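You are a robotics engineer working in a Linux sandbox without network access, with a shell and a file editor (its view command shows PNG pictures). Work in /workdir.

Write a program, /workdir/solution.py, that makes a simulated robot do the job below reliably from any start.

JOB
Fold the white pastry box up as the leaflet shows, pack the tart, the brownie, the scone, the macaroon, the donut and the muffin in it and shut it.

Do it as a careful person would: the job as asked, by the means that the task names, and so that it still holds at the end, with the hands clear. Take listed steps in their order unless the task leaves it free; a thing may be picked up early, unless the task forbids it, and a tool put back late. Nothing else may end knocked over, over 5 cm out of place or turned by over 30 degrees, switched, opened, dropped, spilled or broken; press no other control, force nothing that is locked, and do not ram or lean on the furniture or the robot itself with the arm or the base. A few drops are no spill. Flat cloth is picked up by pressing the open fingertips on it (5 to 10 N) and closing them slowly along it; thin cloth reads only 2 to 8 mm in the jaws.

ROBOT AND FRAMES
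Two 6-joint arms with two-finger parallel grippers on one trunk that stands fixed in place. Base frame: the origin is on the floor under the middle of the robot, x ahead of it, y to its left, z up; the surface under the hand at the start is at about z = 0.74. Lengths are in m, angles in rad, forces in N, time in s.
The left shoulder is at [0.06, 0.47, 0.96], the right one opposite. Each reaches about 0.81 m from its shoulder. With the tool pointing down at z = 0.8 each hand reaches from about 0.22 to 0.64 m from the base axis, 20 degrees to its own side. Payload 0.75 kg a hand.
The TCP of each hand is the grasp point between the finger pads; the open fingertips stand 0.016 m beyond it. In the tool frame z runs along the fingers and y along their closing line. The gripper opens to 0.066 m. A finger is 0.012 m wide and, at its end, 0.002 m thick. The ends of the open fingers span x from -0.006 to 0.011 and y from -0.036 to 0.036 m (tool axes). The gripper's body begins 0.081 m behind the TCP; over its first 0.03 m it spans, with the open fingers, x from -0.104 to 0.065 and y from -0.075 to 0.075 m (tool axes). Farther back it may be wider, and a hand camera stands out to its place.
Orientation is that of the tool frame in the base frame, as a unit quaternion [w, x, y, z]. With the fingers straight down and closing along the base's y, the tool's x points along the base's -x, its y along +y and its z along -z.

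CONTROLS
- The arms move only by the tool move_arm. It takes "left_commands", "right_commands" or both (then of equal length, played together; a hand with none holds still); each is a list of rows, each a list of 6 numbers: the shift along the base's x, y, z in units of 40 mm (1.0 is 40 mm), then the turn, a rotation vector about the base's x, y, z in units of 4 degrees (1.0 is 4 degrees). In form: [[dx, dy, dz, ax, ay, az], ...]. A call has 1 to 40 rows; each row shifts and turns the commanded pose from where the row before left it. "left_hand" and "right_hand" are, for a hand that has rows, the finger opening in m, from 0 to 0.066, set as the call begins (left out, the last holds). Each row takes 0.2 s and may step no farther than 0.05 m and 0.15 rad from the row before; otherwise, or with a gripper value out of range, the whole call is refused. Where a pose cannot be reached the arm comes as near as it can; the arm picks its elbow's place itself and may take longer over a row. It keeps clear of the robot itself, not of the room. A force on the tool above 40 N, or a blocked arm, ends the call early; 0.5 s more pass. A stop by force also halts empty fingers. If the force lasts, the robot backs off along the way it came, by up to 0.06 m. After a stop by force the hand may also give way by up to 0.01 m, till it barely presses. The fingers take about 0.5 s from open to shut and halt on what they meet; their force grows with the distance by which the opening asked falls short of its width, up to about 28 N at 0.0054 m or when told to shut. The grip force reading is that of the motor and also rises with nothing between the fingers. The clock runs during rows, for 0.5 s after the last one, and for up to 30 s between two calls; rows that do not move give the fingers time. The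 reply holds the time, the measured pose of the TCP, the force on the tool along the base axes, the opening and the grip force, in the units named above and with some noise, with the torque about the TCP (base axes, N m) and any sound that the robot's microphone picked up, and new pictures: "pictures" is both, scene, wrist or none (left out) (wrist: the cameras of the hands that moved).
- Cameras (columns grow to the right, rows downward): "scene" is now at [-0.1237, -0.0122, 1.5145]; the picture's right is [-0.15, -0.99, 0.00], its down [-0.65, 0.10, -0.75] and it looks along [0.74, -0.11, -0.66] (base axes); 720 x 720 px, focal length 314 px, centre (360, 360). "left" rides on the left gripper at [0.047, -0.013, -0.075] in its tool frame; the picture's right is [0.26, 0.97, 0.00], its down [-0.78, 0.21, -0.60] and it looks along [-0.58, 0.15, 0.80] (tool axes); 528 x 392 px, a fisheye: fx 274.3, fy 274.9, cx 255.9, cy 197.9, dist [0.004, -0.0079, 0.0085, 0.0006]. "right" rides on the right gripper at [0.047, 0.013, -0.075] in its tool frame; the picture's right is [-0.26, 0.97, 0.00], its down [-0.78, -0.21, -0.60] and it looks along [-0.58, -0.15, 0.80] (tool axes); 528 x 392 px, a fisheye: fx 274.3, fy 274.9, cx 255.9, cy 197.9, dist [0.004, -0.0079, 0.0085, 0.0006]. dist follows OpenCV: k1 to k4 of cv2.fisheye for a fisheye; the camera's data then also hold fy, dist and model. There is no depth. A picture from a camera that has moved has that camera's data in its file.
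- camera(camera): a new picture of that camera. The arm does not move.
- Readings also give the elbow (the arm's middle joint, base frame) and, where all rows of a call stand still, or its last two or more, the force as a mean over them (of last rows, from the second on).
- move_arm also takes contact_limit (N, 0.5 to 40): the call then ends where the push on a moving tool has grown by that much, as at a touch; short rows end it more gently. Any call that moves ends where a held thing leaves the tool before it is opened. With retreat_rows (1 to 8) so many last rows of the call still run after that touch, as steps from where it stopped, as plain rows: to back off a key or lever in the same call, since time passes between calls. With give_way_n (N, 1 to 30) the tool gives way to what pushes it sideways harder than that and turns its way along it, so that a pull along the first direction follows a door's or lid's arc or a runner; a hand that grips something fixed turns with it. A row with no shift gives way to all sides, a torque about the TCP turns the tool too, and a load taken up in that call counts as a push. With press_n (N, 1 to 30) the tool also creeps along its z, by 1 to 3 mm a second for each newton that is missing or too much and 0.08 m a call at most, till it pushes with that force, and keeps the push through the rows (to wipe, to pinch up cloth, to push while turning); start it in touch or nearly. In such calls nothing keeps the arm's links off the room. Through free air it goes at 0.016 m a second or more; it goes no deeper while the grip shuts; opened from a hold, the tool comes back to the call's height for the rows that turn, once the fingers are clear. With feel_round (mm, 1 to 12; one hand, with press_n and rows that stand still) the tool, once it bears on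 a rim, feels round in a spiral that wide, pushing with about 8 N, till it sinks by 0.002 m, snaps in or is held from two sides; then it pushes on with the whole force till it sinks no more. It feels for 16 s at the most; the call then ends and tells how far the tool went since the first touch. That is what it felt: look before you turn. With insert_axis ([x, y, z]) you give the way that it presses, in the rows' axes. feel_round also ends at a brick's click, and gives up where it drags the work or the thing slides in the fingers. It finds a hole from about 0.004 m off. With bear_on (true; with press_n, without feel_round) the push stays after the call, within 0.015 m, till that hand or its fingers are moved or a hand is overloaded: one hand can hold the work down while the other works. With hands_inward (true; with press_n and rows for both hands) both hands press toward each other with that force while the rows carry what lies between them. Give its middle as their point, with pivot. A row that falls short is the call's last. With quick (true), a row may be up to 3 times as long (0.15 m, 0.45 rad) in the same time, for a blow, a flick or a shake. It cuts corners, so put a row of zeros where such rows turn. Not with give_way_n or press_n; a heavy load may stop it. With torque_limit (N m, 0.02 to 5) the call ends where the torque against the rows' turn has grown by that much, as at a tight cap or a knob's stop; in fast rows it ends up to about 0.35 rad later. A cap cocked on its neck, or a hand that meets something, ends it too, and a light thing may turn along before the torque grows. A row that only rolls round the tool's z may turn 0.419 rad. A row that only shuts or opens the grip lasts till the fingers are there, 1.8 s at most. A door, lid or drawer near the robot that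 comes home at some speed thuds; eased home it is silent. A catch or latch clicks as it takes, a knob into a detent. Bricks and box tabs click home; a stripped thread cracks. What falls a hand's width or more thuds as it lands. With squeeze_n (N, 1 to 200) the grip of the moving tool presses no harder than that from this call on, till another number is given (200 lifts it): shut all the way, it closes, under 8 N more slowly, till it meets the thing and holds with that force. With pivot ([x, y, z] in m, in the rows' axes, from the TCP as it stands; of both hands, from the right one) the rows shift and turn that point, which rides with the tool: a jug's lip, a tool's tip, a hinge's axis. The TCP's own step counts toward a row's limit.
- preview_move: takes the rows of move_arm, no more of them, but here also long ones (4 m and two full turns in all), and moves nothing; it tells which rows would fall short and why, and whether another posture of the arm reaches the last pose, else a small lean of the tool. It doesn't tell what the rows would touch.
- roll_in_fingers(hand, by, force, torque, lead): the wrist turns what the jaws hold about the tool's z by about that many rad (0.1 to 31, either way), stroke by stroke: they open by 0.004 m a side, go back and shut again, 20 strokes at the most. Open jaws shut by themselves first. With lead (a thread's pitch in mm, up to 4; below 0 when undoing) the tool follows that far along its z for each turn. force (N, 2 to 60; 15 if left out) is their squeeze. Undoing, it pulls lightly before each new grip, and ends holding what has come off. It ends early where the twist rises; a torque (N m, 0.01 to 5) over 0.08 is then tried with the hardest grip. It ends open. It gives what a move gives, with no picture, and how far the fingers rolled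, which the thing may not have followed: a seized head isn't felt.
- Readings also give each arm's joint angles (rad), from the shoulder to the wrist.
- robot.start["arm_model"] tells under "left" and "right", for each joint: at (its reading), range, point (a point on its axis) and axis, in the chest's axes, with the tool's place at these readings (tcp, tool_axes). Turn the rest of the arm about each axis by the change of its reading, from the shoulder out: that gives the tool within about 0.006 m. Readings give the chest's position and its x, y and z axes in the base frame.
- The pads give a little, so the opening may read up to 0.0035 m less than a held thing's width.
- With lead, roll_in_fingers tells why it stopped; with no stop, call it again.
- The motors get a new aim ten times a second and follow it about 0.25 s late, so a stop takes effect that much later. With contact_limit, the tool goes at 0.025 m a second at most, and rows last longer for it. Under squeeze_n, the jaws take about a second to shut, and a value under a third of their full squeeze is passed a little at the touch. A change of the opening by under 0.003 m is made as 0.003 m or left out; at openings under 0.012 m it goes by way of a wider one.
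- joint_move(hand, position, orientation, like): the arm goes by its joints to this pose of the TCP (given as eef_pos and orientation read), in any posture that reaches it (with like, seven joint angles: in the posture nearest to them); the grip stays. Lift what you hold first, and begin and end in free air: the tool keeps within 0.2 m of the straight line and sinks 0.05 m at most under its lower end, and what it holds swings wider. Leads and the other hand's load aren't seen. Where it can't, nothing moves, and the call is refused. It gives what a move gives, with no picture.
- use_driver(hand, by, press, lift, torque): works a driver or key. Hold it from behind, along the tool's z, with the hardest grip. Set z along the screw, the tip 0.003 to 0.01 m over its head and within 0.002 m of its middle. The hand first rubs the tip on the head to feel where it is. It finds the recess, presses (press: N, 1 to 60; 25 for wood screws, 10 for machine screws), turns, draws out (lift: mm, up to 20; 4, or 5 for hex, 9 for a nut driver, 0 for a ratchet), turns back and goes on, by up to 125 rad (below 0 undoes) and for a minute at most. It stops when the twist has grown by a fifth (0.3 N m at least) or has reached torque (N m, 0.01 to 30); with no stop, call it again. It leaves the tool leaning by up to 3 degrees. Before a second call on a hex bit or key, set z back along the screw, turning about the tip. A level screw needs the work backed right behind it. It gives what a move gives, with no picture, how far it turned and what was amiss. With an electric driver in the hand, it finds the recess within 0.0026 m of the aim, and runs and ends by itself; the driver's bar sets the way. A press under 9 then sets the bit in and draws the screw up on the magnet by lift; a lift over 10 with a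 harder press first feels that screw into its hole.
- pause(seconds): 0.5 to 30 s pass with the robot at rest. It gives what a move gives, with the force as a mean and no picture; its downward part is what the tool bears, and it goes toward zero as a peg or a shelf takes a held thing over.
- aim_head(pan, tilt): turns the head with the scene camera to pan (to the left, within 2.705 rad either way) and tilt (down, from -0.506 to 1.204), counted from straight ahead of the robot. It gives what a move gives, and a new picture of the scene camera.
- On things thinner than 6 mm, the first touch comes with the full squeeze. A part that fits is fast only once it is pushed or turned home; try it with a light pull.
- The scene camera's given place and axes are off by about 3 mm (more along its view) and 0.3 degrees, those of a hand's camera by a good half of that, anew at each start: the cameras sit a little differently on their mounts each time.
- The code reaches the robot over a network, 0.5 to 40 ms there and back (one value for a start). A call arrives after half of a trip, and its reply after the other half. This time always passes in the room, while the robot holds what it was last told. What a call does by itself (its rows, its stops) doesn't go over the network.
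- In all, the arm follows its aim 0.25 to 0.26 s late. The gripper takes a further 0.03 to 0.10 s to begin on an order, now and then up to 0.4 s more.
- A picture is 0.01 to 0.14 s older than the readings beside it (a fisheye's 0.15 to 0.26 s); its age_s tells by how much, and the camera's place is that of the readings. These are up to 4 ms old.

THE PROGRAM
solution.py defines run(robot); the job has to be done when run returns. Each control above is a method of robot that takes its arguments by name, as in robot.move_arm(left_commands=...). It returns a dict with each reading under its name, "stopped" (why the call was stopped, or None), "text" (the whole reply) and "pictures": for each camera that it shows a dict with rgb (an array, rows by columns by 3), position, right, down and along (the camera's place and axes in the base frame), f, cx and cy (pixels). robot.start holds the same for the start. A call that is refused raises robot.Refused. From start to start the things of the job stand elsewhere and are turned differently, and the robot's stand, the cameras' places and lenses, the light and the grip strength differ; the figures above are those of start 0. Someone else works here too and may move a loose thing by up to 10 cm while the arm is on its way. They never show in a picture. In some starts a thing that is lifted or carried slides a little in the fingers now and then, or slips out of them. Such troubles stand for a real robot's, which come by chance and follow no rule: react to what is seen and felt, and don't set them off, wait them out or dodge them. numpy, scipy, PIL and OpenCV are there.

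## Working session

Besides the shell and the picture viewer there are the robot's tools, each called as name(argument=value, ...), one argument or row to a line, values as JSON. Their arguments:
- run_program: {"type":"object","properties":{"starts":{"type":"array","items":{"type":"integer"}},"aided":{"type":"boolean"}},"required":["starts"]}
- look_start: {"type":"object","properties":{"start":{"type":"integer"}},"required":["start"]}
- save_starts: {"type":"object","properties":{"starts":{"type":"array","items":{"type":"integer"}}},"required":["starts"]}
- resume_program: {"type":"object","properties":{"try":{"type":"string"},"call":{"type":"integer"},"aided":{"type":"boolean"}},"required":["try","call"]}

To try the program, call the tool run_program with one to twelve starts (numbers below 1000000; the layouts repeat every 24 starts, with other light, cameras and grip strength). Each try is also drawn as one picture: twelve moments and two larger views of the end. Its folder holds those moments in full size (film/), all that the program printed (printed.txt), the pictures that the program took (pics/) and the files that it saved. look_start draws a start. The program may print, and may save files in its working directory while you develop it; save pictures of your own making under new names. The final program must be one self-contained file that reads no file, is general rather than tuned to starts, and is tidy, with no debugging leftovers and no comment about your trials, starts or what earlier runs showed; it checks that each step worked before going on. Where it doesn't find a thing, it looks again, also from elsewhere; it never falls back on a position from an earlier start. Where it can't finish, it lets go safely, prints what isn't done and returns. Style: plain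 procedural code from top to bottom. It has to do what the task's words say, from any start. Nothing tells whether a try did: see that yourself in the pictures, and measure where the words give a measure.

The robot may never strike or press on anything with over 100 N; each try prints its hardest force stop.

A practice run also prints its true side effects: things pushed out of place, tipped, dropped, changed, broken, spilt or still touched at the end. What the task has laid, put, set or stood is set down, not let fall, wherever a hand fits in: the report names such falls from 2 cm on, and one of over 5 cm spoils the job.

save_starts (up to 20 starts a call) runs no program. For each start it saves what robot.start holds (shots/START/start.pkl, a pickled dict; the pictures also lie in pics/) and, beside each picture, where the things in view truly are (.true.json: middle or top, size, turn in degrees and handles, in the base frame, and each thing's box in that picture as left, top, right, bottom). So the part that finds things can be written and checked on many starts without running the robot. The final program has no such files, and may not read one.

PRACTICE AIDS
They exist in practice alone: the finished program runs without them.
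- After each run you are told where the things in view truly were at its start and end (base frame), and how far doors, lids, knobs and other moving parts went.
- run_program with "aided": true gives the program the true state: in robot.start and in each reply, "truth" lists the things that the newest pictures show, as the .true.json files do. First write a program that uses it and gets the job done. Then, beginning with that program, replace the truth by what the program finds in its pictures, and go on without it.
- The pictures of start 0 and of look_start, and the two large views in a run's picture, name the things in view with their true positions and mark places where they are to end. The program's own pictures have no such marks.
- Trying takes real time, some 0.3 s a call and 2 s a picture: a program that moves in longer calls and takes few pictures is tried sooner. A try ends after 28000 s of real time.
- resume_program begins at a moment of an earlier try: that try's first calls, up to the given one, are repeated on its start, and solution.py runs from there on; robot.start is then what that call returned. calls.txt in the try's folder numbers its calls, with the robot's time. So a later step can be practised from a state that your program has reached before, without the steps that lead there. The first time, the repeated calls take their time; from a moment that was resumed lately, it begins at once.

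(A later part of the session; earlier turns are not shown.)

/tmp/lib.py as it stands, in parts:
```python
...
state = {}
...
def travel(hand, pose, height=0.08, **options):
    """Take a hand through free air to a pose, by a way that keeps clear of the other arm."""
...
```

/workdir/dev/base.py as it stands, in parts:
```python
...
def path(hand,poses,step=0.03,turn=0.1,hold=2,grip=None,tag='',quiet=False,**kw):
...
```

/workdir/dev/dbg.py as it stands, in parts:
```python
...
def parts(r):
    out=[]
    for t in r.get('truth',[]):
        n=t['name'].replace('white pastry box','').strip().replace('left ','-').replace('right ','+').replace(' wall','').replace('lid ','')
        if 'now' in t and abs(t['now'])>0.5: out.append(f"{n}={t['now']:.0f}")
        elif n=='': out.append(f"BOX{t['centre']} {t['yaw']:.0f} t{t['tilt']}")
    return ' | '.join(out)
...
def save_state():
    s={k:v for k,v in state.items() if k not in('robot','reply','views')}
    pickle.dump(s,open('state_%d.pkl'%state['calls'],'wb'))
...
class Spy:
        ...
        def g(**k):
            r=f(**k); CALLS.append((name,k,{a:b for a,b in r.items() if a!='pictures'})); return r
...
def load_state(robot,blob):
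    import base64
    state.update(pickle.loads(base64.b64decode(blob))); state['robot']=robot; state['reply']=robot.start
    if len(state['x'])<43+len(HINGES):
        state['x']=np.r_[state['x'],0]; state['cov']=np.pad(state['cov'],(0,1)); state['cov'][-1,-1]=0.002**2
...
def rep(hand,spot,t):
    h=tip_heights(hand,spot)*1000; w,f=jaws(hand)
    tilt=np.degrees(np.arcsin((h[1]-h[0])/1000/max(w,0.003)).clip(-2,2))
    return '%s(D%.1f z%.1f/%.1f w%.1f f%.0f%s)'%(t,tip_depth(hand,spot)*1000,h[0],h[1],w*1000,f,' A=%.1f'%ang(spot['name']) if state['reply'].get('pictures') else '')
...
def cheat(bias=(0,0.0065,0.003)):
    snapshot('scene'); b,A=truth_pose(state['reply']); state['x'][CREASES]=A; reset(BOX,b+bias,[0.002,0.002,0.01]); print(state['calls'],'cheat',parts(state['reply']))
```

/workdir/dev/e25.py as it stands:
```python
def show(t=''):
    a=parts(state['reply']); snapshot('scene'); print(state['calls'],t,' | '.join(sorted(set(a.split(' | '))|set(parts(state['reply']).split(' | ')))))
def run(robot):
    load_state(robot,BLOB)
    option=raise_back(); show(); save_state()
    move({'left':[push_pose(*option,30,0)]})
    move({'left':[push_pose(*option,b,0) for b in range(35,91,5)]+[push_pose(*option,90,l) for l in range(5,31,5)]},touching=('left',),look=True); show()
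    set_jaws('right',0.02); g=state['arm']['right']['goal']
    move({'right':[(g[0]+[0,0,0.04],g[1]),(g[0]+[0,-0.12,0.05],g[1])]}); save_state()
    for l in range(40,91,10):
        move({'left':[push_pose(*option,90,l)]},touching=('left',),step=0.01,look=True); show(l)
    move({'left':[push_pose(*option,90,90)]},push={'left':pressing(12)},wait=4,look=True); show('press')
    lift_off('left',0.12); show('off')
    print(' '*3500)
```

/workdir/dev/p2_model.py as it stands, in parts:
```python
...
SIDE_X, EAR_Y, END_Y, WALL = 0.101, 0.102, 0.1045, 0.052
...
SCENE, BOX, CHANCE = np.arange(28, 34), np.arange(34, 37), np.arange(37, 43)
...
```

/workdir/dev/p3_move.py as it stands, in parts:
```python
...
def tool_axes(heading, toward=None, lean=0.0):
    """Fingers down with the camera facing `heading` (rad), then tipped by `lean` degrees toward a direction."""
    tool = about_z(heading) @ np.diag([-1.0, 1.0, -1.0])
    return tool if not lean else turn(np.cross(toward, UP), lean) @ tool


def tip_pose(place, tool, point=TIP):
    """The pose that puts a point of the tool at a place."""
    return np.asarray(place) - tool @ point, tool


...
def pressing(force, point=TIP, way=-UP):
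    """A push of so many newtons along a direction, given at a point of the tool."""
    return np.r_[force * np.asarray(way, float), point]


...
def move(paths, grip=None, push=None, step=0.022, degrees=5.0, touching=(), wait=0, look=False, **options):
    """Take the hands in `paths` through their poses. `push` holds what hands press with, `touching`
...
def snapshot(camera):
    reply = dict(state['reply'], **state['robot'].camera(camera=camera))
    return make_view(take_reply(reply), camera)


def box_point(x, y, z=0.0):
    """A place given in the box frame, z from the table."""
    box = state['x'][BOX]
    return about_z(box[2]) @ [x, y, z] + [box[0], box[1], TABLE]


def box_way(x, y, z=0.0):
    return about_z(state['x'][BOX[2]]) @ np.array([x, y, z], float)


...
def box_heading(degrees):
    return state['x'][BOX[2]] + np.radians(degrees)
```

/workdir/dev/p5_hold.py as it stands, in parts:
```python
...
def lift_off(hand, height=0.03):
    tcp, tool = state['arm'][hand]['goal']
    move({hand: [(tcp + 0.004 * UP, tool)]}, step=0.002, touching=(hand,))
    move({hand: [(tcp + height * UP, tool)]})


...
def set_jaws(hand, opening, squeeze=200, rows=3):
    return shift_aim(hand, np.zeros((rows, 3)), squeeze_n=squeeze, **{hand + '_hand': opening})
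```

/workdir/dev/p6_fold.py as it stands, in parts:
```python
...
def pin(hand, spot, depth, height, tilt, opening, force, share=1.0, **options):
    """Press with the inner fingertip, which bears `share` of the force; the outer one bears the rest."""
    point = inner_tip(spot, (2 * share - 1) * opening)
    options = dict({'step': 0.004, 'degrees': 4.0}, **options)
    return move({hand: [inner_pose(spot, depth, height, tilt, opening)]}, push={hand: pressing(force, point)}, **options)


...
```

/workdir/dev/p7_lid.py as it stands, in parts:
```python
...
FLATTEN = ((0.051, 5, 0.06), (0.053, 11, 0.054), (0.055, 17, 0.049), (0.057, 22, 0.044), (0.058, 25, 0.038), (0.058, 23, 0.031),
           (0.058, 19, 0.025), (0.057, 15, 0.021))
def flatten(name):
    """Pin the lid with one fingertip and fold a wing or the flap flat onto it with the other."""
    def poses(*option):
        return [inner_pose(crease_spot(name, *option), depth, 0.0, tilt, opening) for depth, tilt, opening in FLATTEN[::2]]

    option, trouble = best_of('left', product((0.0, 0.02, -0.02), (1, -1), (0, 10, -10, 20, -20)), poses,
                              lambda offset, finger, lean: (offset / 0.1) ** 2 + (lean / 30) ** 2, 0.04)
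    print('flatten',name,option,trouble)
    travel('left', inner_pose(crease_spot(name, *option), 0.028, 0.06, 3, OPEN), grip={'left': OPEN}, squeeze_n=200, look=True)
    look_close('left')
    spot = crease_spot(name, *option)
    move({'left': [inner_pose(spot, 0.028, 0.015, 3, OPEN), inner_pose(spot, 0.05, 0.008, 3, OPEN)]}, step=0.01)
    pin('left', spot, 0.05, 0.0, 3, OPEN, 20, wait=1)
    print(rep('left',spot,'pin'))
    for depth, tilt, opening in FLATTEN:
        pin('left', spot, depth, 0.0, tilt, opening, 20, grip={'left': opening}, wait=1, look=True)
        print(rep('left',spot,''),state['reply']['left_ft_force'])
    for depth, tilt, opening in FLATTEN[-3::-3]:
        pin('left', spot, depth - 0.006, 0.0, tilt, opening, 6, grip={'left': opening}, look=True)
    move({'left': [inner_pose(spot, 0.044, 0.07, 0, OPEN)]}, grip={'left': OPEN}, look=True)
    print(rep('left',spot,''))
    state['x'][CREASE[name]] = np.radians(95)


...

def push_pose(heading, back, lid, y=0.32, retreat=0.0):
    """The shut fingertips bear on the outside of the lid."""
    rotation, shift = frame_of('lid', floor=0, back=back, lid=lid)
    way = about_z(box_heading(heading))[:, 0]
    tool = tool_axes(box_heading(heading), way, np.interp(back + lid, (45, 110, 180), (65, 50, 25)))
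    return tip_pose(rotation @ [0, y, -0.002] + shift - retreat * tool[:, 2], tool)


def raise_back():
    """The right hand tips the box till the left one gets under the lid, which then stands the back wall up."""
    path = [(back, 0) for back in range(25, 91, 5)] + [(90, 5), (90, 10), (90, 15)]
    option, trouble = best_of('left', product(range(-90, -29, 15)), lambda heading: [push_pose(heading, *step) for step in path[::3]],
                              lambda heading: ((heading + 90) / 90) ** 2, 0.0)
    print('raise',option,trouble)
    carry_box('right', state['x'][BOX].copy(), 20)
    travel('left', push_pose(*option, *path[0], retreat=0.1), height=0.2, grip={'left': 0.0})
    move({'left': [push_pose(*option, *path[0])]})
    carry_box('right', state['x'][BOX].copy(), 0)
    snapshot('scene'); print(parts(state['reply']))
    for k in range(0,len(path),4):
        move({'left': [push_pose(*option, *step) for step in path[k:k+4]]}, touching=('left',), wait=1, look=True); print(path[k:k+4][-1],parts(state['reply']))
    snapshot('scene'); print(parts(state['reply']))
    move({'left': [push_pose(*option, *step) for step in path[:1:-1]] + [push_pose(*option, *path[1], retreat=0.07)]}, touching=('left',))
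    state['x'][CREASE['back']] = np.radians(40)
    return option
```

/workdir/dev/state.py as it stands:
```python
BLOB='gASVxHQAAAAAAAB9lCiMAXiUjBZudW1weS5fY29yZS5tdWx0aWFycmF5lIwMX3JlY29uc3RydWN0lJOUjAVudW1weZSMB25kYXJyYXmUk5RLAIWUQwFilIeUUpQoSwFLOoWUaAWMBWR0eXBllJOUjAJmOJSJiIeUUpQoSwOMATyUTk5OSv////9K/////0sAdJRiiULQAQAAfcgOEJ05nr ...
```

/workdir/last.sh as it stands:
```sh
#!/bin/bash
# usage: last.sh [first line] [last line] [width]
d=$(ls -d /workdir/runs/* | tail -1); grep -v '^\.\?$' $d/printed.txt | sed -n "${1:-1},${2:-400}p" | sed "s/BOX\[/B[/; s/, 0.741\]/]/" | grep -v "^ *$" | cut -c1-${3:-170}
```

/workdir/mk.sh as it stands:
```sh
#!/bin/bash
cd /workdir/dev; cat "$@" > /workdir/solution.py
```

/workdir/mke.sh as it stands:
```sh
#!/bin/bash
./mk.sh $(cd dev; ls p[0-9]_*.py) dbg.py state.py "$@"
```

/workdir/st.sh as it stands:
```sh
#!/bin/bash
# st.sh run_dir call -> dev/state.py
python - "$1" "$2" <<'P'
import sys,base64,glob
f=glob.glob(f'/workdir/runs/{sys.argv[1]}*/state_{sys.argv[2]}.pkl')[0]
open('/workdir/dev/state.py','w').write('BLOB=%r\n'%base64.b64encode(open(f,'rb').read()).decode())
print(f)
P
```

resume_program(
  try="066_start5",
  call=400,
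  aided=true,
)

```text
start 5: the program ran to its end; ended at 712 s after 35 calls; force stops 0; side effects: none; picture: runs/067_start5/film.png
truly, at the start (base frame, m): white pastry box middle [0.415, 0.226, 0.741], turned -4.0 degrees; tart middle [0.314, -0.241, 0.751], turned -155.0 degrees; white pastry box inside top [0.415, 0.227, 0.742], turned -4.0 degrees; brownie middle [0.333, -0.323, 0.751], turned -35.0 degrees; scone middle [0.337, -0.135, 0.753], turned -80.0 degrees; macaroon middle [0.547, -0.065, 0.754], turned -7.0 degrees; donut middle [0.428, -0.306, 0.75], turned 150.0 degrees; muffin middle [0.493, -0.182, 0.755], turned 65.0 degrees; white pastry box left front ear middle [0.28, 0.103, 0.741], turned to -0.0 degrees (shut 90.0, open 0.0); white pastry box front wall middle [0.406, 0.095, 0.741], turned to -0.0 degrees (shut 90.0, open 0.0); white pastry box wall top middle [0.405, 0.067, 0.741], turned to -0.0 degrees (shut 90.0, open 0.0); white pastry box inner wall middle [0.403, 0.039, 0.741], turned to -0.0 degrees (shut 90.0, open 0.0); white pastry box left side middle [0.288, 0.234, 0.741], turned to 0.0 degrees (shut 90.0, open 0.0); white pastry box right front ear middle [0.533, 0.086, 0.741], turned to -0.0 degrees (shut 90.0, open 0.0); white pastry box right side middle [0.542, 0.217, 0.741], turned to 0.0 degrees (shut 90.0, open 0.0); white pastry box left back ear middle [0.298, 0.364, 0.741], turned to 0.0 degrees (shut 90.0, open 0.0)
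truly, at the end (base frame, m): white pastry box middle [0.401, 0.134, 0.741], turned 0.0 degrees; tart middle [0.314, -0.241, 0.751], turned -155.0 degrees; white pastry box inside top [0.401, 0.135, 0.742], turned 0.0 degrees; brownie middle [0.333, -0.323, 0.751], turned -35.0 degrees; scone middle [0.337, -0.135, 0.753], turned -80.0 degrees; macaroon middle [0.547, -0.065, 0.754], turned -7.0 degrees; donut middle [0.428, -0.306, 0.75], turned 150.0 degrees; white pastry box left front ear middle [0.33, 0.031, 0.767], turned to 89.6 degrees (shut 90.0, open 0.0); white pastry box wall top middle [0.401, 0.031, 0.793], turned to 86.7 degrees (shut 90.0, open 0.0); white pastry box front wall middle [0.401, 0.029, 0.767], turned to 89.5 degrees (shut 90.0, open 0.0); white pastry box inner wall middle [0.401, 0.034, 0.768], turned to 92.5 degrees (shut 90.0, open 0.0); white pastry box right side middle [0.501, 0.134, 0.767], turned to 91.2 degrees (shut 90.0, open 0.0); white pastry box left side middle [0.3, 0.133, 0.767], turned to 90.1 degrees (shut 90.0, open 0.0); white pastry box right back ear middle [0.473, 0.234, 0.766], turned to 94.8 degrees (shut 90.0, open 0.0); white pastry box left back ear middle [0.327, 0.233, 0.767], turned to 94.9 degrees (shut 90.0, open 0.0); white pastry box back wall middle [0.4, 0.264, 0.747], turned to 13.4 degrees (shut 90.0, open 0.0)
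truly, parts that move: white pastry box left front ear turns from 90 (shut) to 0 (open) degrees: -0 at the start, -0 to 90 on the way, 89.6 at the end; white pastry box front wall turns from 90 (shut) to 0 (open) degrees: -0 at the start, -0 to 90.5 on the way, 89.5 at the end; white pastry box wall top turns from 90 (shut) to 0 (open) degrees: -0 at the start, -0 to 88.5 on the way, 86.7 at the end; white pastry box inner wall turns from 90 (shut) to 0 (open) degrees: -0 at the start, -0 to 93.6 on the way, 92.5 at the end; white pastry box left side turns from 90 (shut) to 0 (open) degrees: 0 at the start, 0 to 90.6 on the way, 90.1 at the end; white pastry box right front ear turns from 90 (shut) to 0 (open) degrees: -0 at the start, -0 to 89.6 on the way, 89.6 at the end; white pastry box right side turns from 90 (shut) to 0 (open) degrees: 0 at the start, 0 to 91.2 on the way, 91.2 at the end; white pastry box left back ear turns from 90 (shut) to 0 (open) degrees: 0 at the start, 0 to 172 on the way, 94.9 at the end
```

```bash
cd /workdir && ./last.sh | cut -c1-300
```

```text
raise (-90,) 0.6184887344159127
B[0.401, 0.131] 0 t0 | -front ear=90 | flap=99 | inner=94 | front=90 | wall top=87 | lid=-65 | -side=90 | +wing=86
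(40, 0) B[0.401, 0.13] 0 t0 | -front ear=90 | flap=99 | inner=94 | front=90 | wall top=87 | lid=-60 | -side=90 | +wing=86
(60, 0) B[0.401, 0.131] 0 t0 | -front ear=90 | flap=99 | inner=93 | front=90 | wall top=87 | lid=-17 | -side=90 | +wing=86
(80, 0) B[0.401, 0.131] 0 t0 | -front ear=90 | flap=99 | inner=93 | front=90 | wall top=87 | lid=4 | -side=90 | +wing=86
(90, 10) B[0.401, 0.132] 0 t0 | -front ear=90 | flap=99 | inner=93 | front=90 | wall top=87 | lid=26 | -side=90 | +wing=86
(90, 15) B[0.401, 0.132] 0 t0 | -front ear=90 | flap=99 | inner=93 | front=90 | wall top=87 | lid=29 | -side=90 | +wing=86
B[0.401, 0.132] 0 t0 | -front ear=90 | flap=99 | inner=93 | front=90 | wall top=87 | lid=29 | -side=90 | +wing=86
413  +wing=86 | -front ear=90 | -side=90 | B[0.401, 0.133] 0 t0 | flap=99 | front=90 | inner=93 | lid=-13 | wall top=87
416  +front ear=90 | +side=91 | -back ear=95 | -front ear=90 | -side=90 | B[0.401, 0.134] 0 t0 | front=90 | inner=93 | wall top=87
420 40 +back ear=95 | +side=91 | -back ear=95 | -front ear=90 | -side=90 | B[0.401, 0.134] 0 t0 | front=90 | inner=92 | wall top=87
422 50 +back ear=95 | +side=91 | -back ear=95 | -front ear=90 | -side=90 | B[0.401, 0.134] 0 t0 | front=90 | inner=92 | wall top=87
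424 60 +back ear=95 | +side=91 | -back ear=95 | -front ear=90 | -side=90 | B[0.401, 0.134] 0 t0 | front=90 | inner=92 | wall top=87
426 70 +back ear=95 | +side=91 | -back ear=95 | -front ear=90 | -side=90 | B[0.401, 0.134] 0 t0 | front=90 | inner=92 | wall top=87
428 80 +back ear=95 | +side=91 | -back ear=95 | -front ear=90 | -side=90 | B[0.401, 0.134] 0 t0 | front=90 | inner=92 | wall top=87
430 90 +back ear=95 | +side=91 | -back ear=95 | -front ear=90 | -side=90 | B[0.401, 0.134] 0 t0 | front=90 | inner=92 | wall top=87
432 press +back ear=95 | +side=91 | -back ear=95 | -front ear=90 | -side=90 | B[0.401, 0.134] 0 t0 | front=90 | inner=92 | wall top=87
435 off +back ear=95 | +side=91 | -back ear=95 | -front ear=90 | -side=90 | B[0.401, 0.134] 0 t0 | front=90 | inner=92 | wall top=87
```

```bash
cd /workdir && ls runs/067_start5/pics | grep png | tr '\n' ' '; ls runs/067_start5/film; python - <<'E'
from PIL import Image
import glob
fs=sorted(glob.glob('runs/067_start5/pics/*_scene.png'))
ims=[Image.open(f).crop((100,180,430,480)).resize((495,450)) for f in fs[:4]]
m=Image.new('RGB',(495*4,450))
for i,im in enumerate(ims): m.paste(im,(495*i,0))
m.save('pics/m.png')
E
```

```text
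467_scene.png 472_scene.png 473_left.png 474_left.png 475_left.png 476_left.png 477_left.png 478_scene.png 480_scene.png 482_left.png 483_scene.png 486_left.png 487_scene.png 488_left.png 489_scene.png 490_left.png 491_scene.png 492_left.png 493_scene.png 494_left.png 495_scene.png 496_left.png 497_scene.png 498_left.png 499_scene.png 502_scene.png 00_629s.png
01_662s.png
02_678s.png
03_686s.png
04_690s.png
05_701s.png
06_702s.png
07_705s.png
08_706s.png
09_707s.png
10_712s.png
11_712s.png
```

View /workdir/pics/m.png

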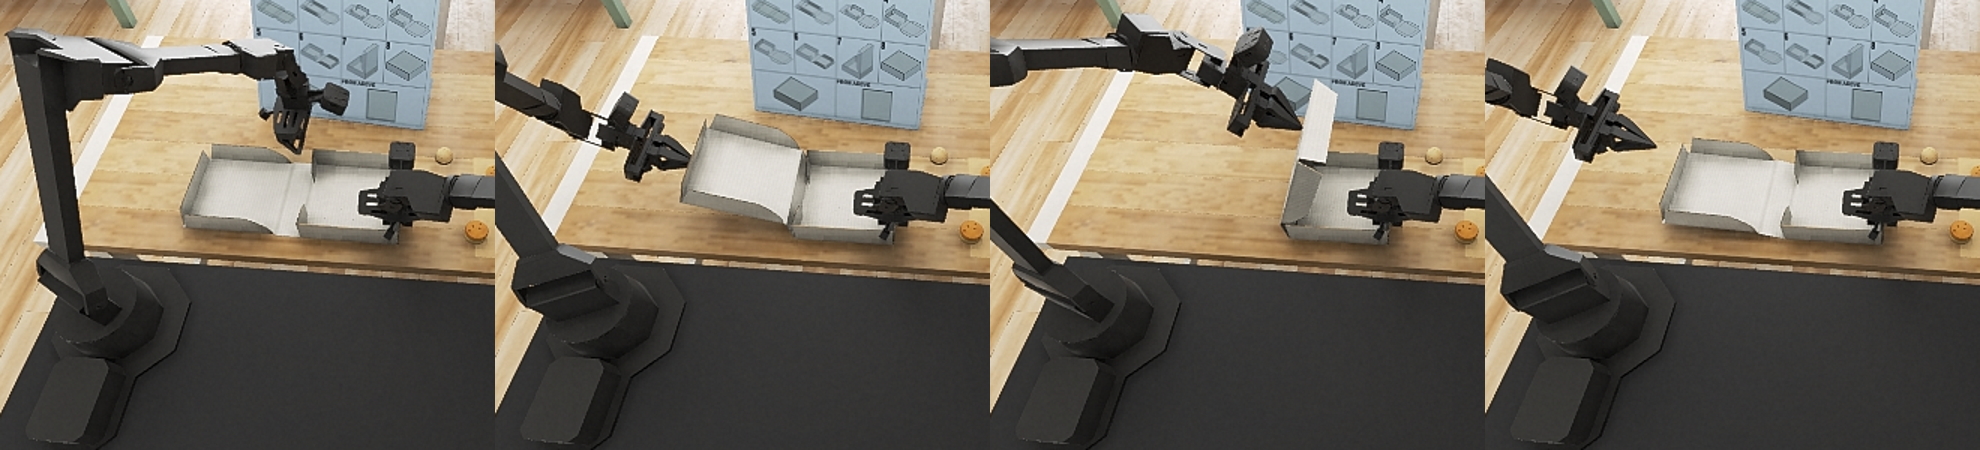

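```bash
cd /workdir && grep -h -o "t2[0-9].*" runs/059_start5/printed.txt runs/060_start5/printed.txt | cut -c1-200 | head -12; python - <<'E'
from PIL import Image
im=Image.open('runs/067_start5/film/02_678s.png'); print(im.size)
import glob
fs=sorted(glob.glob('runs/067_start5/film/*.png'))[1:5]
ims=[Image.open(f) for f in fs]
m=Image.new('RGB',(480*4,360))
for i,im in enumerate(ims): m.paste(im.resize((480,360)),(480*i,0))
m.save('pics/m.png')
E
```

```text
t25 | -front ear=90 | inner=92 | wall top=89 | front=90 | -side=90 | +front ear=90 share 0.97 [387.2 153.5  60.1] [-1.1  6.5  1.6] [25, -7]
t24 | -front ear=90 | inner=93 | wall top=88 | front=90 | -wing=122 | flap=-14 | -side=90
t24 | -front ear=90 | inner=93 | wall top=88 | front=90 | -wing=122 | flap=-14 | -side=90
t25 | -front ear=90 | inner=92 | wall top=88 | front=90 | -side=90 | flap=-1 | +front ear=90 | -wing=62 share 0.85 [392.2 154.2  46.4] [ 4.5  7.6 -9.3] [23, -5, 68]
t23 | -front ear=90 | inner=93 | wall top=87 | front=90 | +wing=125 | flap=-5 | -side=90 | lid=1
t23 | -front ear=90 | inner=93 | wall top=87 | front=90 | +wing=125 | flap=-5 | -side=90 | lid=1
t25 | -front ear=90 | inner=93 | wall top=88 | front=90 | -side=90 | flap=-1 | +wing=64 | +side=91 share 0.90 [394.5 155.5  46.4] [ 5.9  8.3 -8.9] [24, -6, 75]
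t25 | -front ear=90 | flap=138 | inner=93 | wall top=88 | front=90 | lid=-3 | -side=90 | +wing=64
t25 | -front ear=90 | flap=138 | inner=93 | wall top=88 | front=90 | lid=-3 | -side=90 | +wing=64
t26 | -front ear=90 | inner=93 | wall top=88 | front=90 | flap=71 | -side=90 | lid=-5 | +wing=64 share 0.90 [394.9 155.5  51. ] [ 5.1  8.8 -9.7] [25, -8, 73]
(640, 400)
```

View /workdir/pics/m.png

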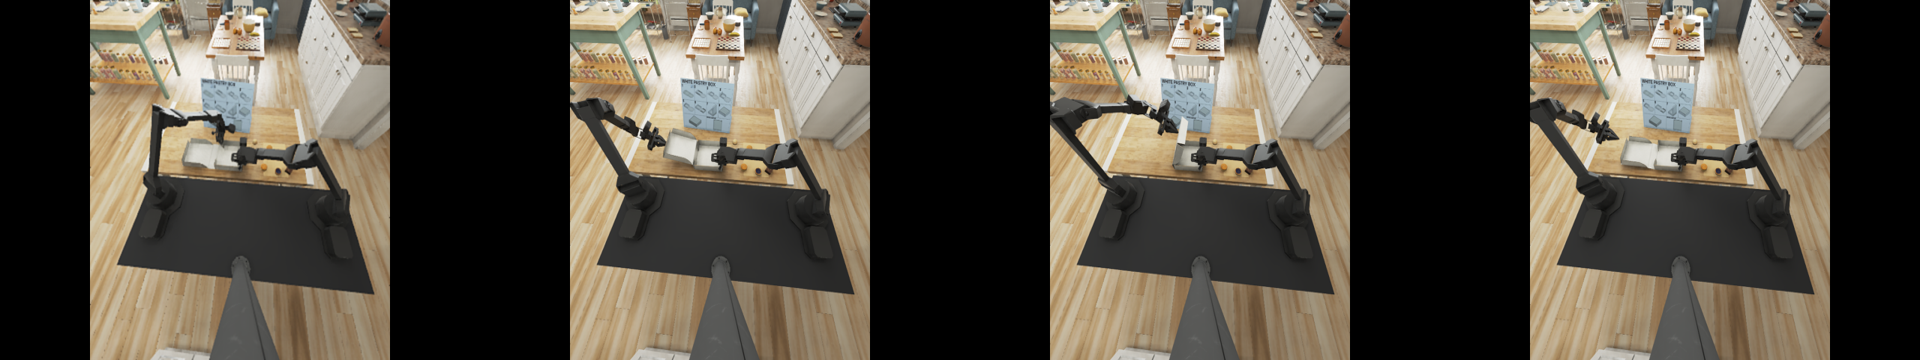

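```bash
cd /workdir && python - <<'E'
s=open('/workdir/dev/p7_lid.py').read()
s=s.replace("[(90, 5), (90, 10), (90, 15)]","[(90, lid) for lid in range(5, 31, 5)]").replace("state['x'][BOX].copy(), 20)","state['x'][BOX].copy(), 26)").replace("y=0.32, retreat","y=0.31, retreat")
s=s.replace("""    travel('left', push_pose(*option, *path[0], retreat=0.1), height=0.2, grip={'left': 0.0})
    move({'left': [push_pose(*option, *path[0])]})
""","""    tcp, tool = push_pose(*option, *path[0])
    travel('left', (tcp + box_way(0, 0.09), tool), height=0.2, grip={'left': 0.0})
    move({'left': [(tcp, tool)]})
""")
s=s.replace("""    move({'left': [push_pose(*option, *step) for step in path[:1:-1]] + [push_pose(*option, *path[1], retreat=0.07)]}, touching=('left',))
""","""    move({'left': [push_pose(*option, *step) for step in path[:0:-1]]}, touching=('left',))
""")
open('/workdir/dev/p7_lid.py','w').write(s)
E
./mke.sh e25.py
```

```text
(no output)
```

resume_program(
  try="066_start5",
  call=400,
  aided=true,
)

```text
start 5: the program ran to its end; ended at 712 s after 35 calls; force stops 0; side effects: tart box lid is still touched; picture: runs/068_start5/film.png
truly, at the start (base frame, m): white pastry box middle [0.415, 0.226, 0.741], turned -4.0 degrees; tart middle [0.314, -0.241, 0.751], turned -155.0 degrees; white pastry box inside top [0.415, 0.227, 0.742], turned -4.0 degrees; brownie middle [0.333, -0.323, 0.751], turned -35.0 degrees; scone middle [0.337, -0.135, 0.753], turned -80.0 degrees; macaroon middle [0.547, -0.065, 0.754], turned -7.0 degrees; donut middle [0.428, -0.306, 0.75], turned 150.0 degrees; muffin middle [0.493, -0.182, 0.755], turned 65.0 degrees; white pastry box left front ear middle [0.28, 0.103, 0.741], turned to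 -0.0 degrees (shut 90.0, open 0.0); white pastry box front wall middle [0.406, 0.095, 0.741], turned to -0.0 degrees (shut 90.0, open 0.0); white pastry box wall top middle [0.405, 0.067, 0.741], turned to -0.0 degrees (shut 90.0, open 0.0); white pastry box inner wall middle [0.403, 0.039, 0.741], turned to -0.0 degrees (shut 90.0, open 0.0); white pastry box left side middle [0.288, 0.234, 0.741], turned to 0.0 degrees (shut 90.0, open 0.0); white pastry box right front ear middle [0.533, 0.086, 0.741], turned to -0.0 degrees (shut 90.0, open 0.0); white pastry box right side middle [0.542, 0.217, 0.741], turned to 0.0 degrees (shut 90.0, open 0.0); white pastry box left back ear middle [0.298, 0.364, 0.741], turned to 0.0 degrees (shut 90.0, open 0.0)
truly, at the end (base frame, m): white pastry box middle [0.401, -0.044, 0.741], turned -5.0 degrees; tart middle [0.314, -0.241, 0.751], turned -155.0 degrees; white pastry box inside top [0.401, -0.043, 0.742], turned -5.0 degrees; brownie middle [0.333, -0.323, 0.751], turned -35.0 degrees; scone middle [0.331, -0.168, 0.753], turned -82.0 degrees; macaroon middle [0.547, -0.065, 0.754], turned -7.0 degrees; donut middle [0.428, -0.306, 0.75], turned 150.0 degrees; white pastry box lid middle [0.41, 0.073, 0.891], turned to 21.4 degrees (shut 90.0, open 0.0); white pastry box lid flap middle [0.408, 0.047, 0.988], turned to 98.8 degrees (shut 90.0, open 0.0); white pastry box left front ear middle [0.322, -0.14, 0.767], turned to 89.6 degrees (shut 90.0, open 0.0); white pastry box wall top middle [0.393, -0.146, 0.793], turned to 89.2 degrees (shut 90.0, open 0.0); white pastry box left side middle [0.3, -0.036, 0.767], turned to 90.1 degrees (shut 90.0, open 0.0); white pastry box inner wall middle [0.393, -0.143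, 0.767], turned to 90.0 degrees (shut 90.0, open 0.0); white pastry box front wall middle [0.393, -0.148, 0.767], turned to 89.5 degrees (shut 90.0, open 0.0); white pastry box left lid wing middle [0.313, 0.059, 0.894], turned to 93.9 degrees (shut 90.0, open 0.0); white pastry box right lid wing middle [0.507, 0.044, 0.894], turned to 85.6 degrees (shut 90.0, open 0.0)
truly, parts that move: white pastry box left front ear turns from 90 (shut) to 0 (open) degrees: -0 at the start, -0 to 89.8 on the way, 89.6 at the end; white pastry box front wall turns from 90 (shut) to 0 (open) degrees: -0 at the start, -0 to 90.3 on the way, 89.5 at the end; white pastry box wall top turns from 90 (shut) to 0 (open) degrees: -0 at the start, -0 to 90.1 on the way, 89.2 at the end; white pastry box inner wall turns from 90 (shut) to 0 (open) degrees: -0 at the start, -0 to 92.7 on the way, 90 at the end; white pastry box left side turns from 90 (shut) to 0 (open) degrees: 0 at the start, 0 to 90.1 on the way, 90.1 at the end; white pastry box right front ear turns from 90 (shut) to 0 (open) degrees: -0 at the start, -0 to 89.6 on the way, 89.6 at the end; white pastry box right side turns from 90 (shut) to 0 (open) degrees: 0 at the start, 0 to 0 on the way, 0 at the end; white pastry box left back ear turns from 90 (shut) to 0 (open) degrees: 0 at the start, 0 to 0 on the way, 0 at the end
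```

```bash
cd /workdir && ./last.sh | cut -c1-300; cat > sv.sh <<'E'
#!/bin/bash
# sv.sh run camera first last cols [crop l t r b] [scale]
python - "$@" <<'P'
import sys,glob
from PIL import Image
a=sys.argv[1:]
fs=sorted(glob.glob(f'/workdir/runs/{a[0]}*/pics/*_{a[1]}.png'),key=lambda f:int(f.split('/')[-1].split('_')[0]))[int(a[2]):int(a[3]) or None]
cols=int(a[4]); crop=tuple(map(int,a[5:9])) if len(a)>8 else None; sc=float(a[9]) if len(a)>9 else (float(a[5]) if len(a)==6 else 1)
ims=[Image.open(f).convert('RGB') for f in fs]
ims=[im.crop(crop) if crop else im for im in ims]
w,h=int(ims[0].size[0]*sc),int(ims[0].size[1]*sc)
m=Image.new('RGB',(w*cols,h*((len(ims)+cols-1)//cols)))
for i,im in enumerate(ims): m.paste(im.resize((w,h),Image.LANCZOS),(w*(i%cols),h*(i//cols)))
m.save('/workdir/pics/m.png'); print([f.split('/')[-1] for f in fs])
P
E
chmod +x sv.sh; ./sv.sh 068 scene -12 0 6 170 220 430 450 1.2
```

```text
raise (-90,) 0.6328297979521363
B[0.4, 0.133, 0.744] 0 t1 | -front ear=90 | flap=99 | inner=90 | front=90 | wall top=90 | lid=13 | -side=90 | +wing=86
(40, 0) B[0.4, 0.133, 0.744] 0 t1 | -front ear=90 | flap=99 | inner=90 | front=90 | wall top=90 | lid=14 | -side=90 | +wing=86
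(60, 0) B[0.4, 0.133, 0.744] 0 t1 | -front ear=90 | flap=99 | inner=90 | front=90 | wall top=90 | lid=13 | -side=90 | +wing=86
(80, 0) B[0.4, 0.133, 0.744] 0 t1 | -front ear=90 | flap=99 | inner=90 | front=90 | lid=12 | wall top=90 | -side=90 | +wing=86
(90, 10) B[0.4, 0.134, 0.743] 0 t1 | -front ear=90 | flap=99 | inner=90 | front=90 | lid=11 | wall top=90 | -side=90 | +wing=86
(90, 30) B[0.401, 0.134, 0.743] 0 t1 | -front ear=90 | lid=31 | flap=99 | inner=90 | front=90 | wall top=90 | -side=90 | +wing=86
B[0.401, 0.134, 0.743] 0 t1 | -front ear=90 | lid=31 | flap=99 | inner=90 | front=90 | wall top=90 | -side=90 | +wing=86
413  +wing=86 | -front ear=90 | -side=90 | B[0.401, 0.134, 0.742] 0 t0 | flap=99 | front=90 | inner=91 | lid=8 | wall top=90
416  +wing=86 | -front ear=90 | -side=90 | B[0.401, 0.134, 0.742] 0 t0 | flap=99 | front=90 | inner=91 | lid=31 | wall top=90
420 40 +wing=86 | -front ear=90 | -wing=94 | B[0.403, 0.118] -2 t0 | back=91 | flap=99 | front=90 | inner=90 | lid=36 | wall top=89
422 50 +wing=86 | -front ear=90 | -wing=94 | B[0.404, 0.085] -2 t0 | back=91 | flap=99 | front=90 | inner=90 | lid=36 | wall top=89
424 60 +wing=86 | -front ear=90 | -wing=94 | B[0.403, 0.044] -2 t0 | back=91 | flap=99 | front=90 | inner=90 | lid=32 | wall top=89
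426 70 +back ear=95 | +wing=86 | -front ear=90 | -wing=94 | B[0.403, 0.013] -2 t0 | back=91 | front=90 | inner=90 | lid=30 | wall top=89
428 80 +back ear=95 | -front ear=90 | -side=90 | -wing=94 | B[0.401, -0.03] -4 t0 | back=80 | front=90 | inner=90 | lid=24 | wall top=89
430 90 +back ear=94 | -front ear=90 | -side=90 | -wing=94 | B[0.401, -0.035] -4 t0 | back=84 | front=90 | inner=90 | lid=24 | wall top=89
432 press +back ear=94 | -front ear=90 | -side=90 | -wing=94 | B[0.401, -0.035] -4 t0 | back=84 | front=90 | inner=90 | lid=24 | wall top=89
435 off +wing=86 | -front ear=90 | -side=90 | -wing=94 | B[0.401, -0.044] -5 t0 | flap=99 | front=90 | inner=90 | lid=21 | wall top=89
['473_scene.png', '479_scene.png', '481_scene.png', '484_scene.png', '488_scene.png', '490_scene.png', '492_scene.png', '494_scene.png', '496_scene.png', '498_scene.png', '500_scene.png', '503_scene.png']
```

View /workdir/pics/m.png

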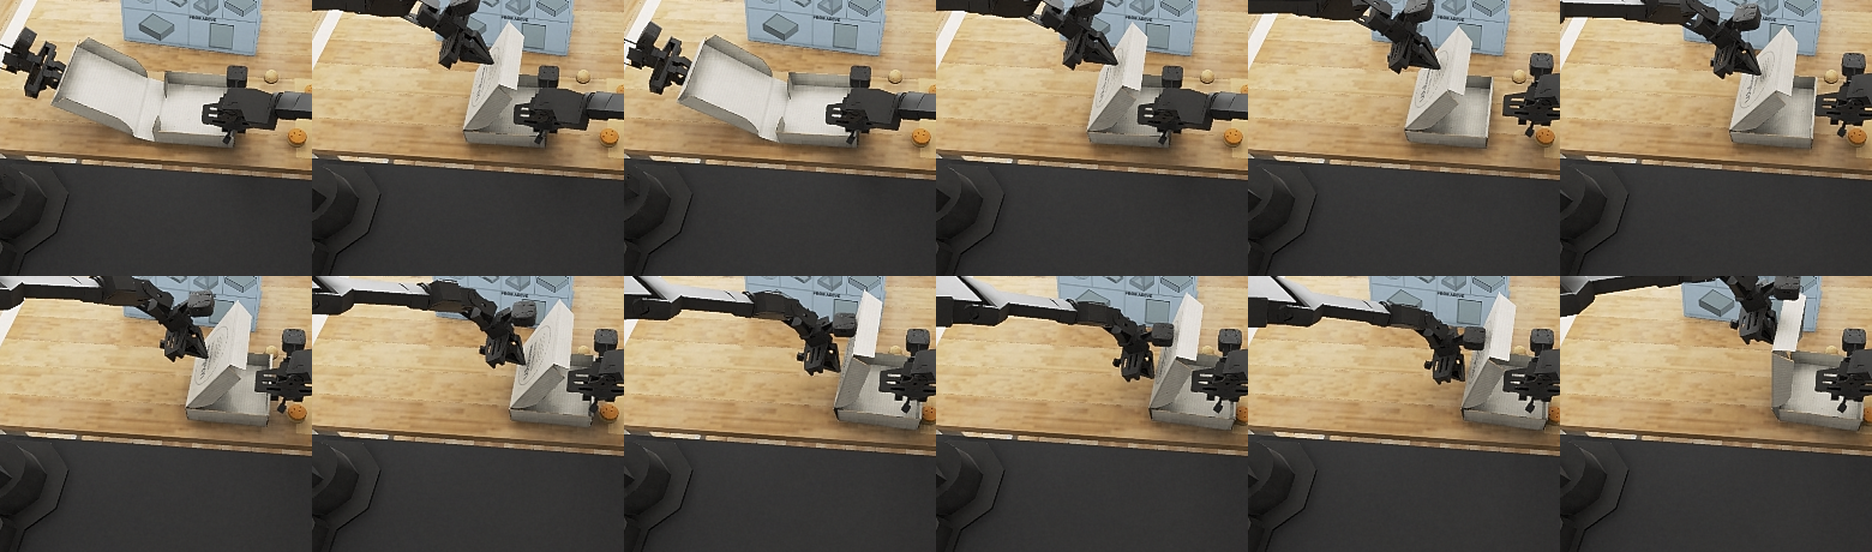

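```bash
cd /workdir && ./st.sh 068 413
cat > dev/e25.py <<'E'
def show(t=''):
    a=parts(state['reply']); snapshot('scene'); print(state['calls'],t,' | '.join(x for x in sorted(set(a.split(' | '))|set(parts(state['reply']).split(' | '))) if not any(k in x for k in ('ear','inner','top','front'))))
def run(robot):
    load_state(robot,BLOB); option=(-90,)
    move({'left':[push_pose(*option,b,0) for b in range(35,91,5)]+[push_pose(*option,90,l) for l in range(5,16,5)]},touching=('left',),look=True); show()
    set_jaws('right',0.02); g=state['arm']['right']['goal']
    tool=tool_axes(box_heading(90),box_way(0,1),35)
    move({'right':[(g[0]+[0,0,0.04],g[1]),(g[0]+[0,-0.06,0.04],g[1])]})
    move({'right':[tip_pose(box_point(0,-END_Y-0.03,0.04),tool),tip_pose(box_point(0,-END_Y-0.008,0.03),tool)]},grip={'right':0.04},look=True); save_state()
    for l in (30,40,45,50,60,70,75,80,85,90):
        move({'left':[push_pose(*option,90,l)]},touching=('left',),step=0.01,look=True); show(l)
    move({'left':[push_pose(*option,90,90)]},push={'left':pressing(12)},wait=4,look=True); show('press')
    lift_off('left',0.12); show('off')
    print(' '*3500)
E
./mke.sh e25.py
```

```text
/workdir/runs/068_start5/state_413.pkl
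```

resume_program(
  try="068_start5",
  call=413,
  aided=true,
)

```text
start 5: the program ran to its end; ended at 722 s after 30 calls; force stops 7, the hardest at 44 N; side effects: tart box front is still touched; picture: runs/069_start5/film.png
truly, at the start (base frame, m): white pastry box middle [0.415, 0.226, 0.741], turned -4.0 degrees; tart middle [0.314, -0.241, 0.751], turned -155.0 degrees; white pastry box inside top [0.415, 0.227, 0.742], turned -4.0 degrees; brownie middle [0.333, -0.323, 0.751], turned -35.0 degrees; scone middle [0.337, -0.135, 0.753], turned -80.0 degrees; macaroon middle [0.547, -0.065, 0.754], turned -7.0 degrees; donut middle [0.428, -0.306, 0.75], turned 150.0 degrees; muffin middle [0.493, -0.182, 0.755], turned 65.0 degrees; white pastry box left front ear middle [0.28, 0.103, 0.741], turned to -0.0 degrees (shut 90.0, open 0.0); white pastry box front wall middle [0.406, 0.095, 0.741], turned to -0.0 degrees (shut 90.0, open 0.0); white pastry box wall top middle [0.405, 0.067, 0.741], turned to -0.0 degrees (shut 90.0, open 0.0); white pastry box inner wall middle [0.403, 0.039, 0.741], turned to -0.0 degrees (shut 90.0, open 0.0); white pastry box left side middle [0.288, 0.234, 0.741], turned to 0.0 degrees (shut 90.0, open 0.0); white pastry box right front ear middle [0.533, 0.086, 0.741], turned to -0.0 degrees (shut 90.0, open 0.0); white pastry box right side middle [0.542, 0.217, 0.741], turned to 0.0 degrees (shut 90.0, open 0.0); white pastry box left back ear middle [0.298, 0.364, 0.741], turned to 0.0 degrees (shut 90.0, open 0.0)
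truly, at the end (base frame, m): white pastry box middle [0.43, 0.105, 0.741], turned -3.0 degrees; tart middle [0.314, -0.241, 0.751], turned -155.0 degrees; white pastry box inside top [0.43, 0.107, 0.742], turned -3.0 degrees; brownie middle [0.333, -0.323, 0.751], turned -35.0 degrees; scone middle [0.337, -0.135, 0.753], turned -80.0 degrees; macaroon middle [0.547, -0.065, 0.754], turned -7.0 degrees; donut middle [0.428, -0.306, 0.75], turned 150.0 degrees; muffin middle [0.493, -0.182, 0.755], turned 65.0 degrees; white pastry box front wall middle [0.425, 0.001, 0.767], turned to 89.5 degrees (shut 90.0, open 0.0); white pastry box wall top middle [0.425, 0.003, 0.793], turned to 84.9 degrees (shut 90.0, open 0.0); white pastry box left side middle [0.329, 0.11, 0.767], turned to 90.1 degrees (shut 90.0, open 0.0); white pastry box right side middle [0.531, 0.1, 0.767], turned to 88.9 degrees (shut 90.0, open 0.0); white pastry box left back ear middle [0.361, 0.209, 0.767], turned to 94.9 degrees (shut 90.0, open 0.0); white pastry box right back ear middle [0.508, 0.201, 0.767], turned to 94.8 degrees (shut 90.0, open 0.0); white pastry box back wall middle [0.436, 0.234, 0.751], turned to 22.0 degrees (shut 90.0, open 0.0); white pastry box left lid wing middle [0.345, 0.338, 0.836], turned to 93.8 degrees (shut 90.0, open 0.0)
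truly, parts that move: white pastry box left front ear turns from 90 (shut) to 0 (open) degrees: -0 at the start, -0 to 89.8 on the way, 89.6 at the end; white pastry box front wall turns from 90 (shut) to 0 (open) degrees: -0 at the start, -0 to 90.5 on the way, 89.5 at the end; white pastry box wall top turns from 90 (shut) to 0 (open) degrees: -0 at the start, -0 to 90.1 on the way, 84.9 at the end; white pastry box inner wall turns from 90 (shut) to 0 (open) degrees: -0 at the start, -0 to 94.3 on the way, 94.3 at the end; white pastry box left side turns from 90 (shut) to 0 (open) degrees: 0 at the start, 0 to 90.1 on the way, 90.1 at the end; white pastry box right front ear turns from 90 (shut) to 0 (open) degrees: -0 at the start, -0 to 89.6 on the way, 89.6 at the end; white pastry box right side turns from 90 (shut) to 0 (open) degrees: 0 at the start, 0 to 91.2 on the way, 88.9 at the end; white pastry box left back ear turns from 90 (shut) to 0 (open) degrees: 0 at the start, 0 to 94.9 on the way, 94.9 at the end
```

```bash
cd /workdir && ./last.sh | cut -c1-300; ./sv.sh 069 scene -12 0 6 230 240 430 430 1.5
```

```text
415  +wing=86 | -side=90 | B[0.401, 0.134] 0 t0 | flap=99 | lid=20
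420 30 +side=91 | +wing=86 | -side=90 | -wing=94 | B[0.401, 0.129] 0 t0 | back=91 | flap=99 | lid=30
422 40 +side=91 | +wing=86 | -side=90 | -wing=94 | B[0.405, 0.128, 0.744] -2 t2 | flap=99 | lid=37
424 45 +side=91 | +wing=85 | -side=90 | -wing=94 | B[0.409, 0.126, 0.747] -2 t3 | flap=99 | lid=37
426 50 +side=90 | +wing=82 | -side=90 | -wing=94 | B[0.415, 0.124, 0.751] -4 t5 | back=91 | flap=99 | lid=36
  !! 427 ['stopped in row 3 (left hand): the force on the tool passed its limit at 40 N (the readings are from after the stop); the commanded pose is now the mea']
428 60 +side=89 | +wing=79 | -side=90 | -wing=94 | B[0.42, 0.122, 0.752] -4 t6 | back=91 | flap=99 | lid=36
  !! 429 ['stopped in row 7 (left hand): the force on the tool passed its limit at 40 N (the readings are from after the stop); the commanded pose is now the mea']
430 70 +side=89 | +wing=79 | -side=90 | -wing=94 | B[0.423, 0.119, 0.76] -4 t10 | flap=99 | lid=36
  !! 431 ['stopped in row 7 (left hand): the force on the tool passed its limit at 40 N (the readings are from after the stop); the commanded pose is now the mea']
432 75 +side=89 | +wing=78 | -side=90 | -wing=94 | B[0.427, 0.115, 0.763] -5 t12 | flap=99 | lid=36
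  !! 433 ['stopped in row 7 (left hand): the force on the tool passed its limit at 40 N (the readings are from after the stop); the commanded pose is now the mea']
434 80 +side=89 | +wing=78 | -side=90 | -wing=94 | B[0.429, 0.113, 0.766] -5 t14 | flap=106 | lid=36
  !! 435 ['stopped in row 7 (left hand): the force on the tool passed its limit at 40 N (the readings are from after the stop); the commanded pose is now the mea']
436 85 +side=89 | +wing=78 | -side=90 | -wing=94 | B[0.431, 0.112, 0.766] -6 t14 | flap=108 | lid=36
  !! 437 ['stopped in row 7 (left hand): the force on the tool passed its limit at 40 N (the readings are from after the stop); the commanded pose is now the mea']
438 90 +side=89 | +wing=78 | -side=90 | -wing=94 | B[0.433, 0.11, 0.767] -6 t15 | flap=110 | lid=36
  !! 439 ['stopped in row 4 (left hand): the force on the tool passed its limit at 44 N (the readings are from after the stop); the commanded pose is now the mea']
440 press +side=89 | +wing=78 | -side=90 | -wing=94 | B[0.435, 0.108, 0.764] -6 t13 | flap=103 | lid=36
443 off +side=89 | -side=90 | -wing=94 | B[0.43, 0.105] -3 t0 | back=22
['489_scene.png', '491_scene.png', '493_scene.png', '495_scene.png', '497_scene.png', '499_scene.png', '501_scene.png', '503_scene.png', '505_scene.png', '507_scene.png', '509_scene.png', '512_scene.png']
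```

View /workdir/pics/m.png

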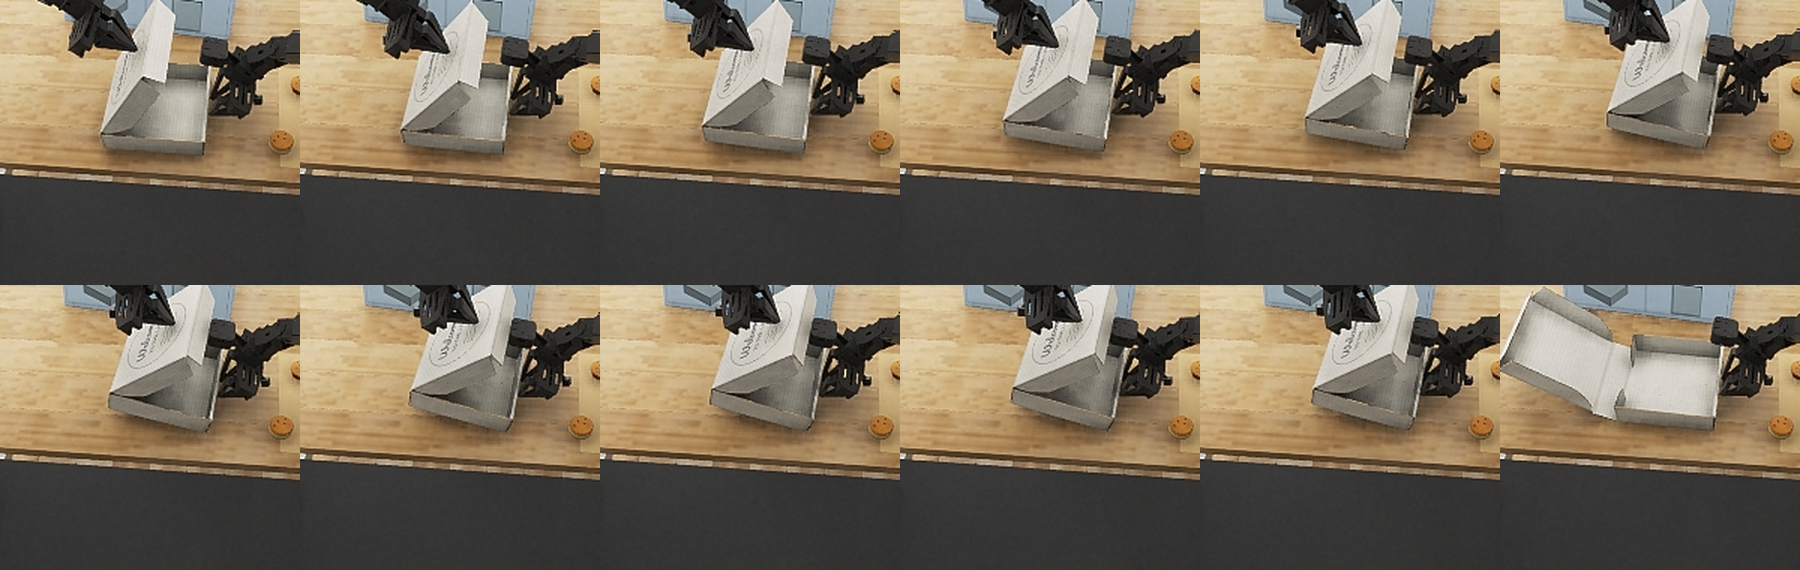

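```bash
cd /workdir && ./st.sh 066 400
python - <<'E'
s=open('/workdir/dev/p7_lid.py').read()
s=s.replace("""    for depth, tilt, opening in FLATTEN[-3::-3]:""","""    pin('left', spot, depth, 0.0, tilt, opening, 20, wait=12, look=True)
    print(rep('left',spot,'held'))
    for depth, tilt, opening in FLATTEN[-3::-3]:""").replace("""grip={'left': opening}, wait=1, look=True)
        print(rep('left',spot,''),state['reply']['left_ft_force'])""","""grip={'left': opening}, wait=1)""")
open('/workdir/dev/p7_lid.py','w').write(s)
E
cat > dev/e25.py <<'E'
def show(t=''):
    a=parts(state['reply']); snapshot('scene'); print(state['calls'],t,' | '.join(x for x in sorted(set(a.split(' | '))|set(parts(state['reply']).split(' | '))) if not any(k in x for k in ('ear','inner','top','front'))))
def run(robot):
    load_state(robot,BLOB); flatten('wing+'); cheat()
    option=raise_back(); save_state()
    move({'left':[push_pose(*option,b,0) for b in range(35,91,5)]+[push_pose(*option,90,l) for l in range(5,16,5)]},touching=('left',),look=True); show()
    set_jaws('right',0.02); g=state['arm']['right']['goal']
    tool=tool_axes(box_heading(90),box_way(0,1),40)
    move({'right':[(g[0]+[0,0,0.04],g[1]),(g[0]+[0,-0.06,0.04],g[1])]})
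    move({'right':[tip_pose(box_point(0,-END_Y-0.03,0.04),tool),tip_pose(box_point(0,-END_Y-0.006,0.03),tool)]},grip={'right':0.04},look=True); save_state()
    for l in (30,40,50,60,70,75,80,85,90):
        if not move({'left':[push_pose(*option,90,l)]},touching=('left',),step=0.01,look=True): break
        show(l)
    move({'left':[push_pose(*option,90,90)]},push={'left':pressing(12)},wait=4,look=True); show('press')
    lift_off('left',0.12); show('off')
    print(' '*3500)
E
./mke.sh e25.py
```

```text
/workdir/runs/066_start5/state_400.pkl
```

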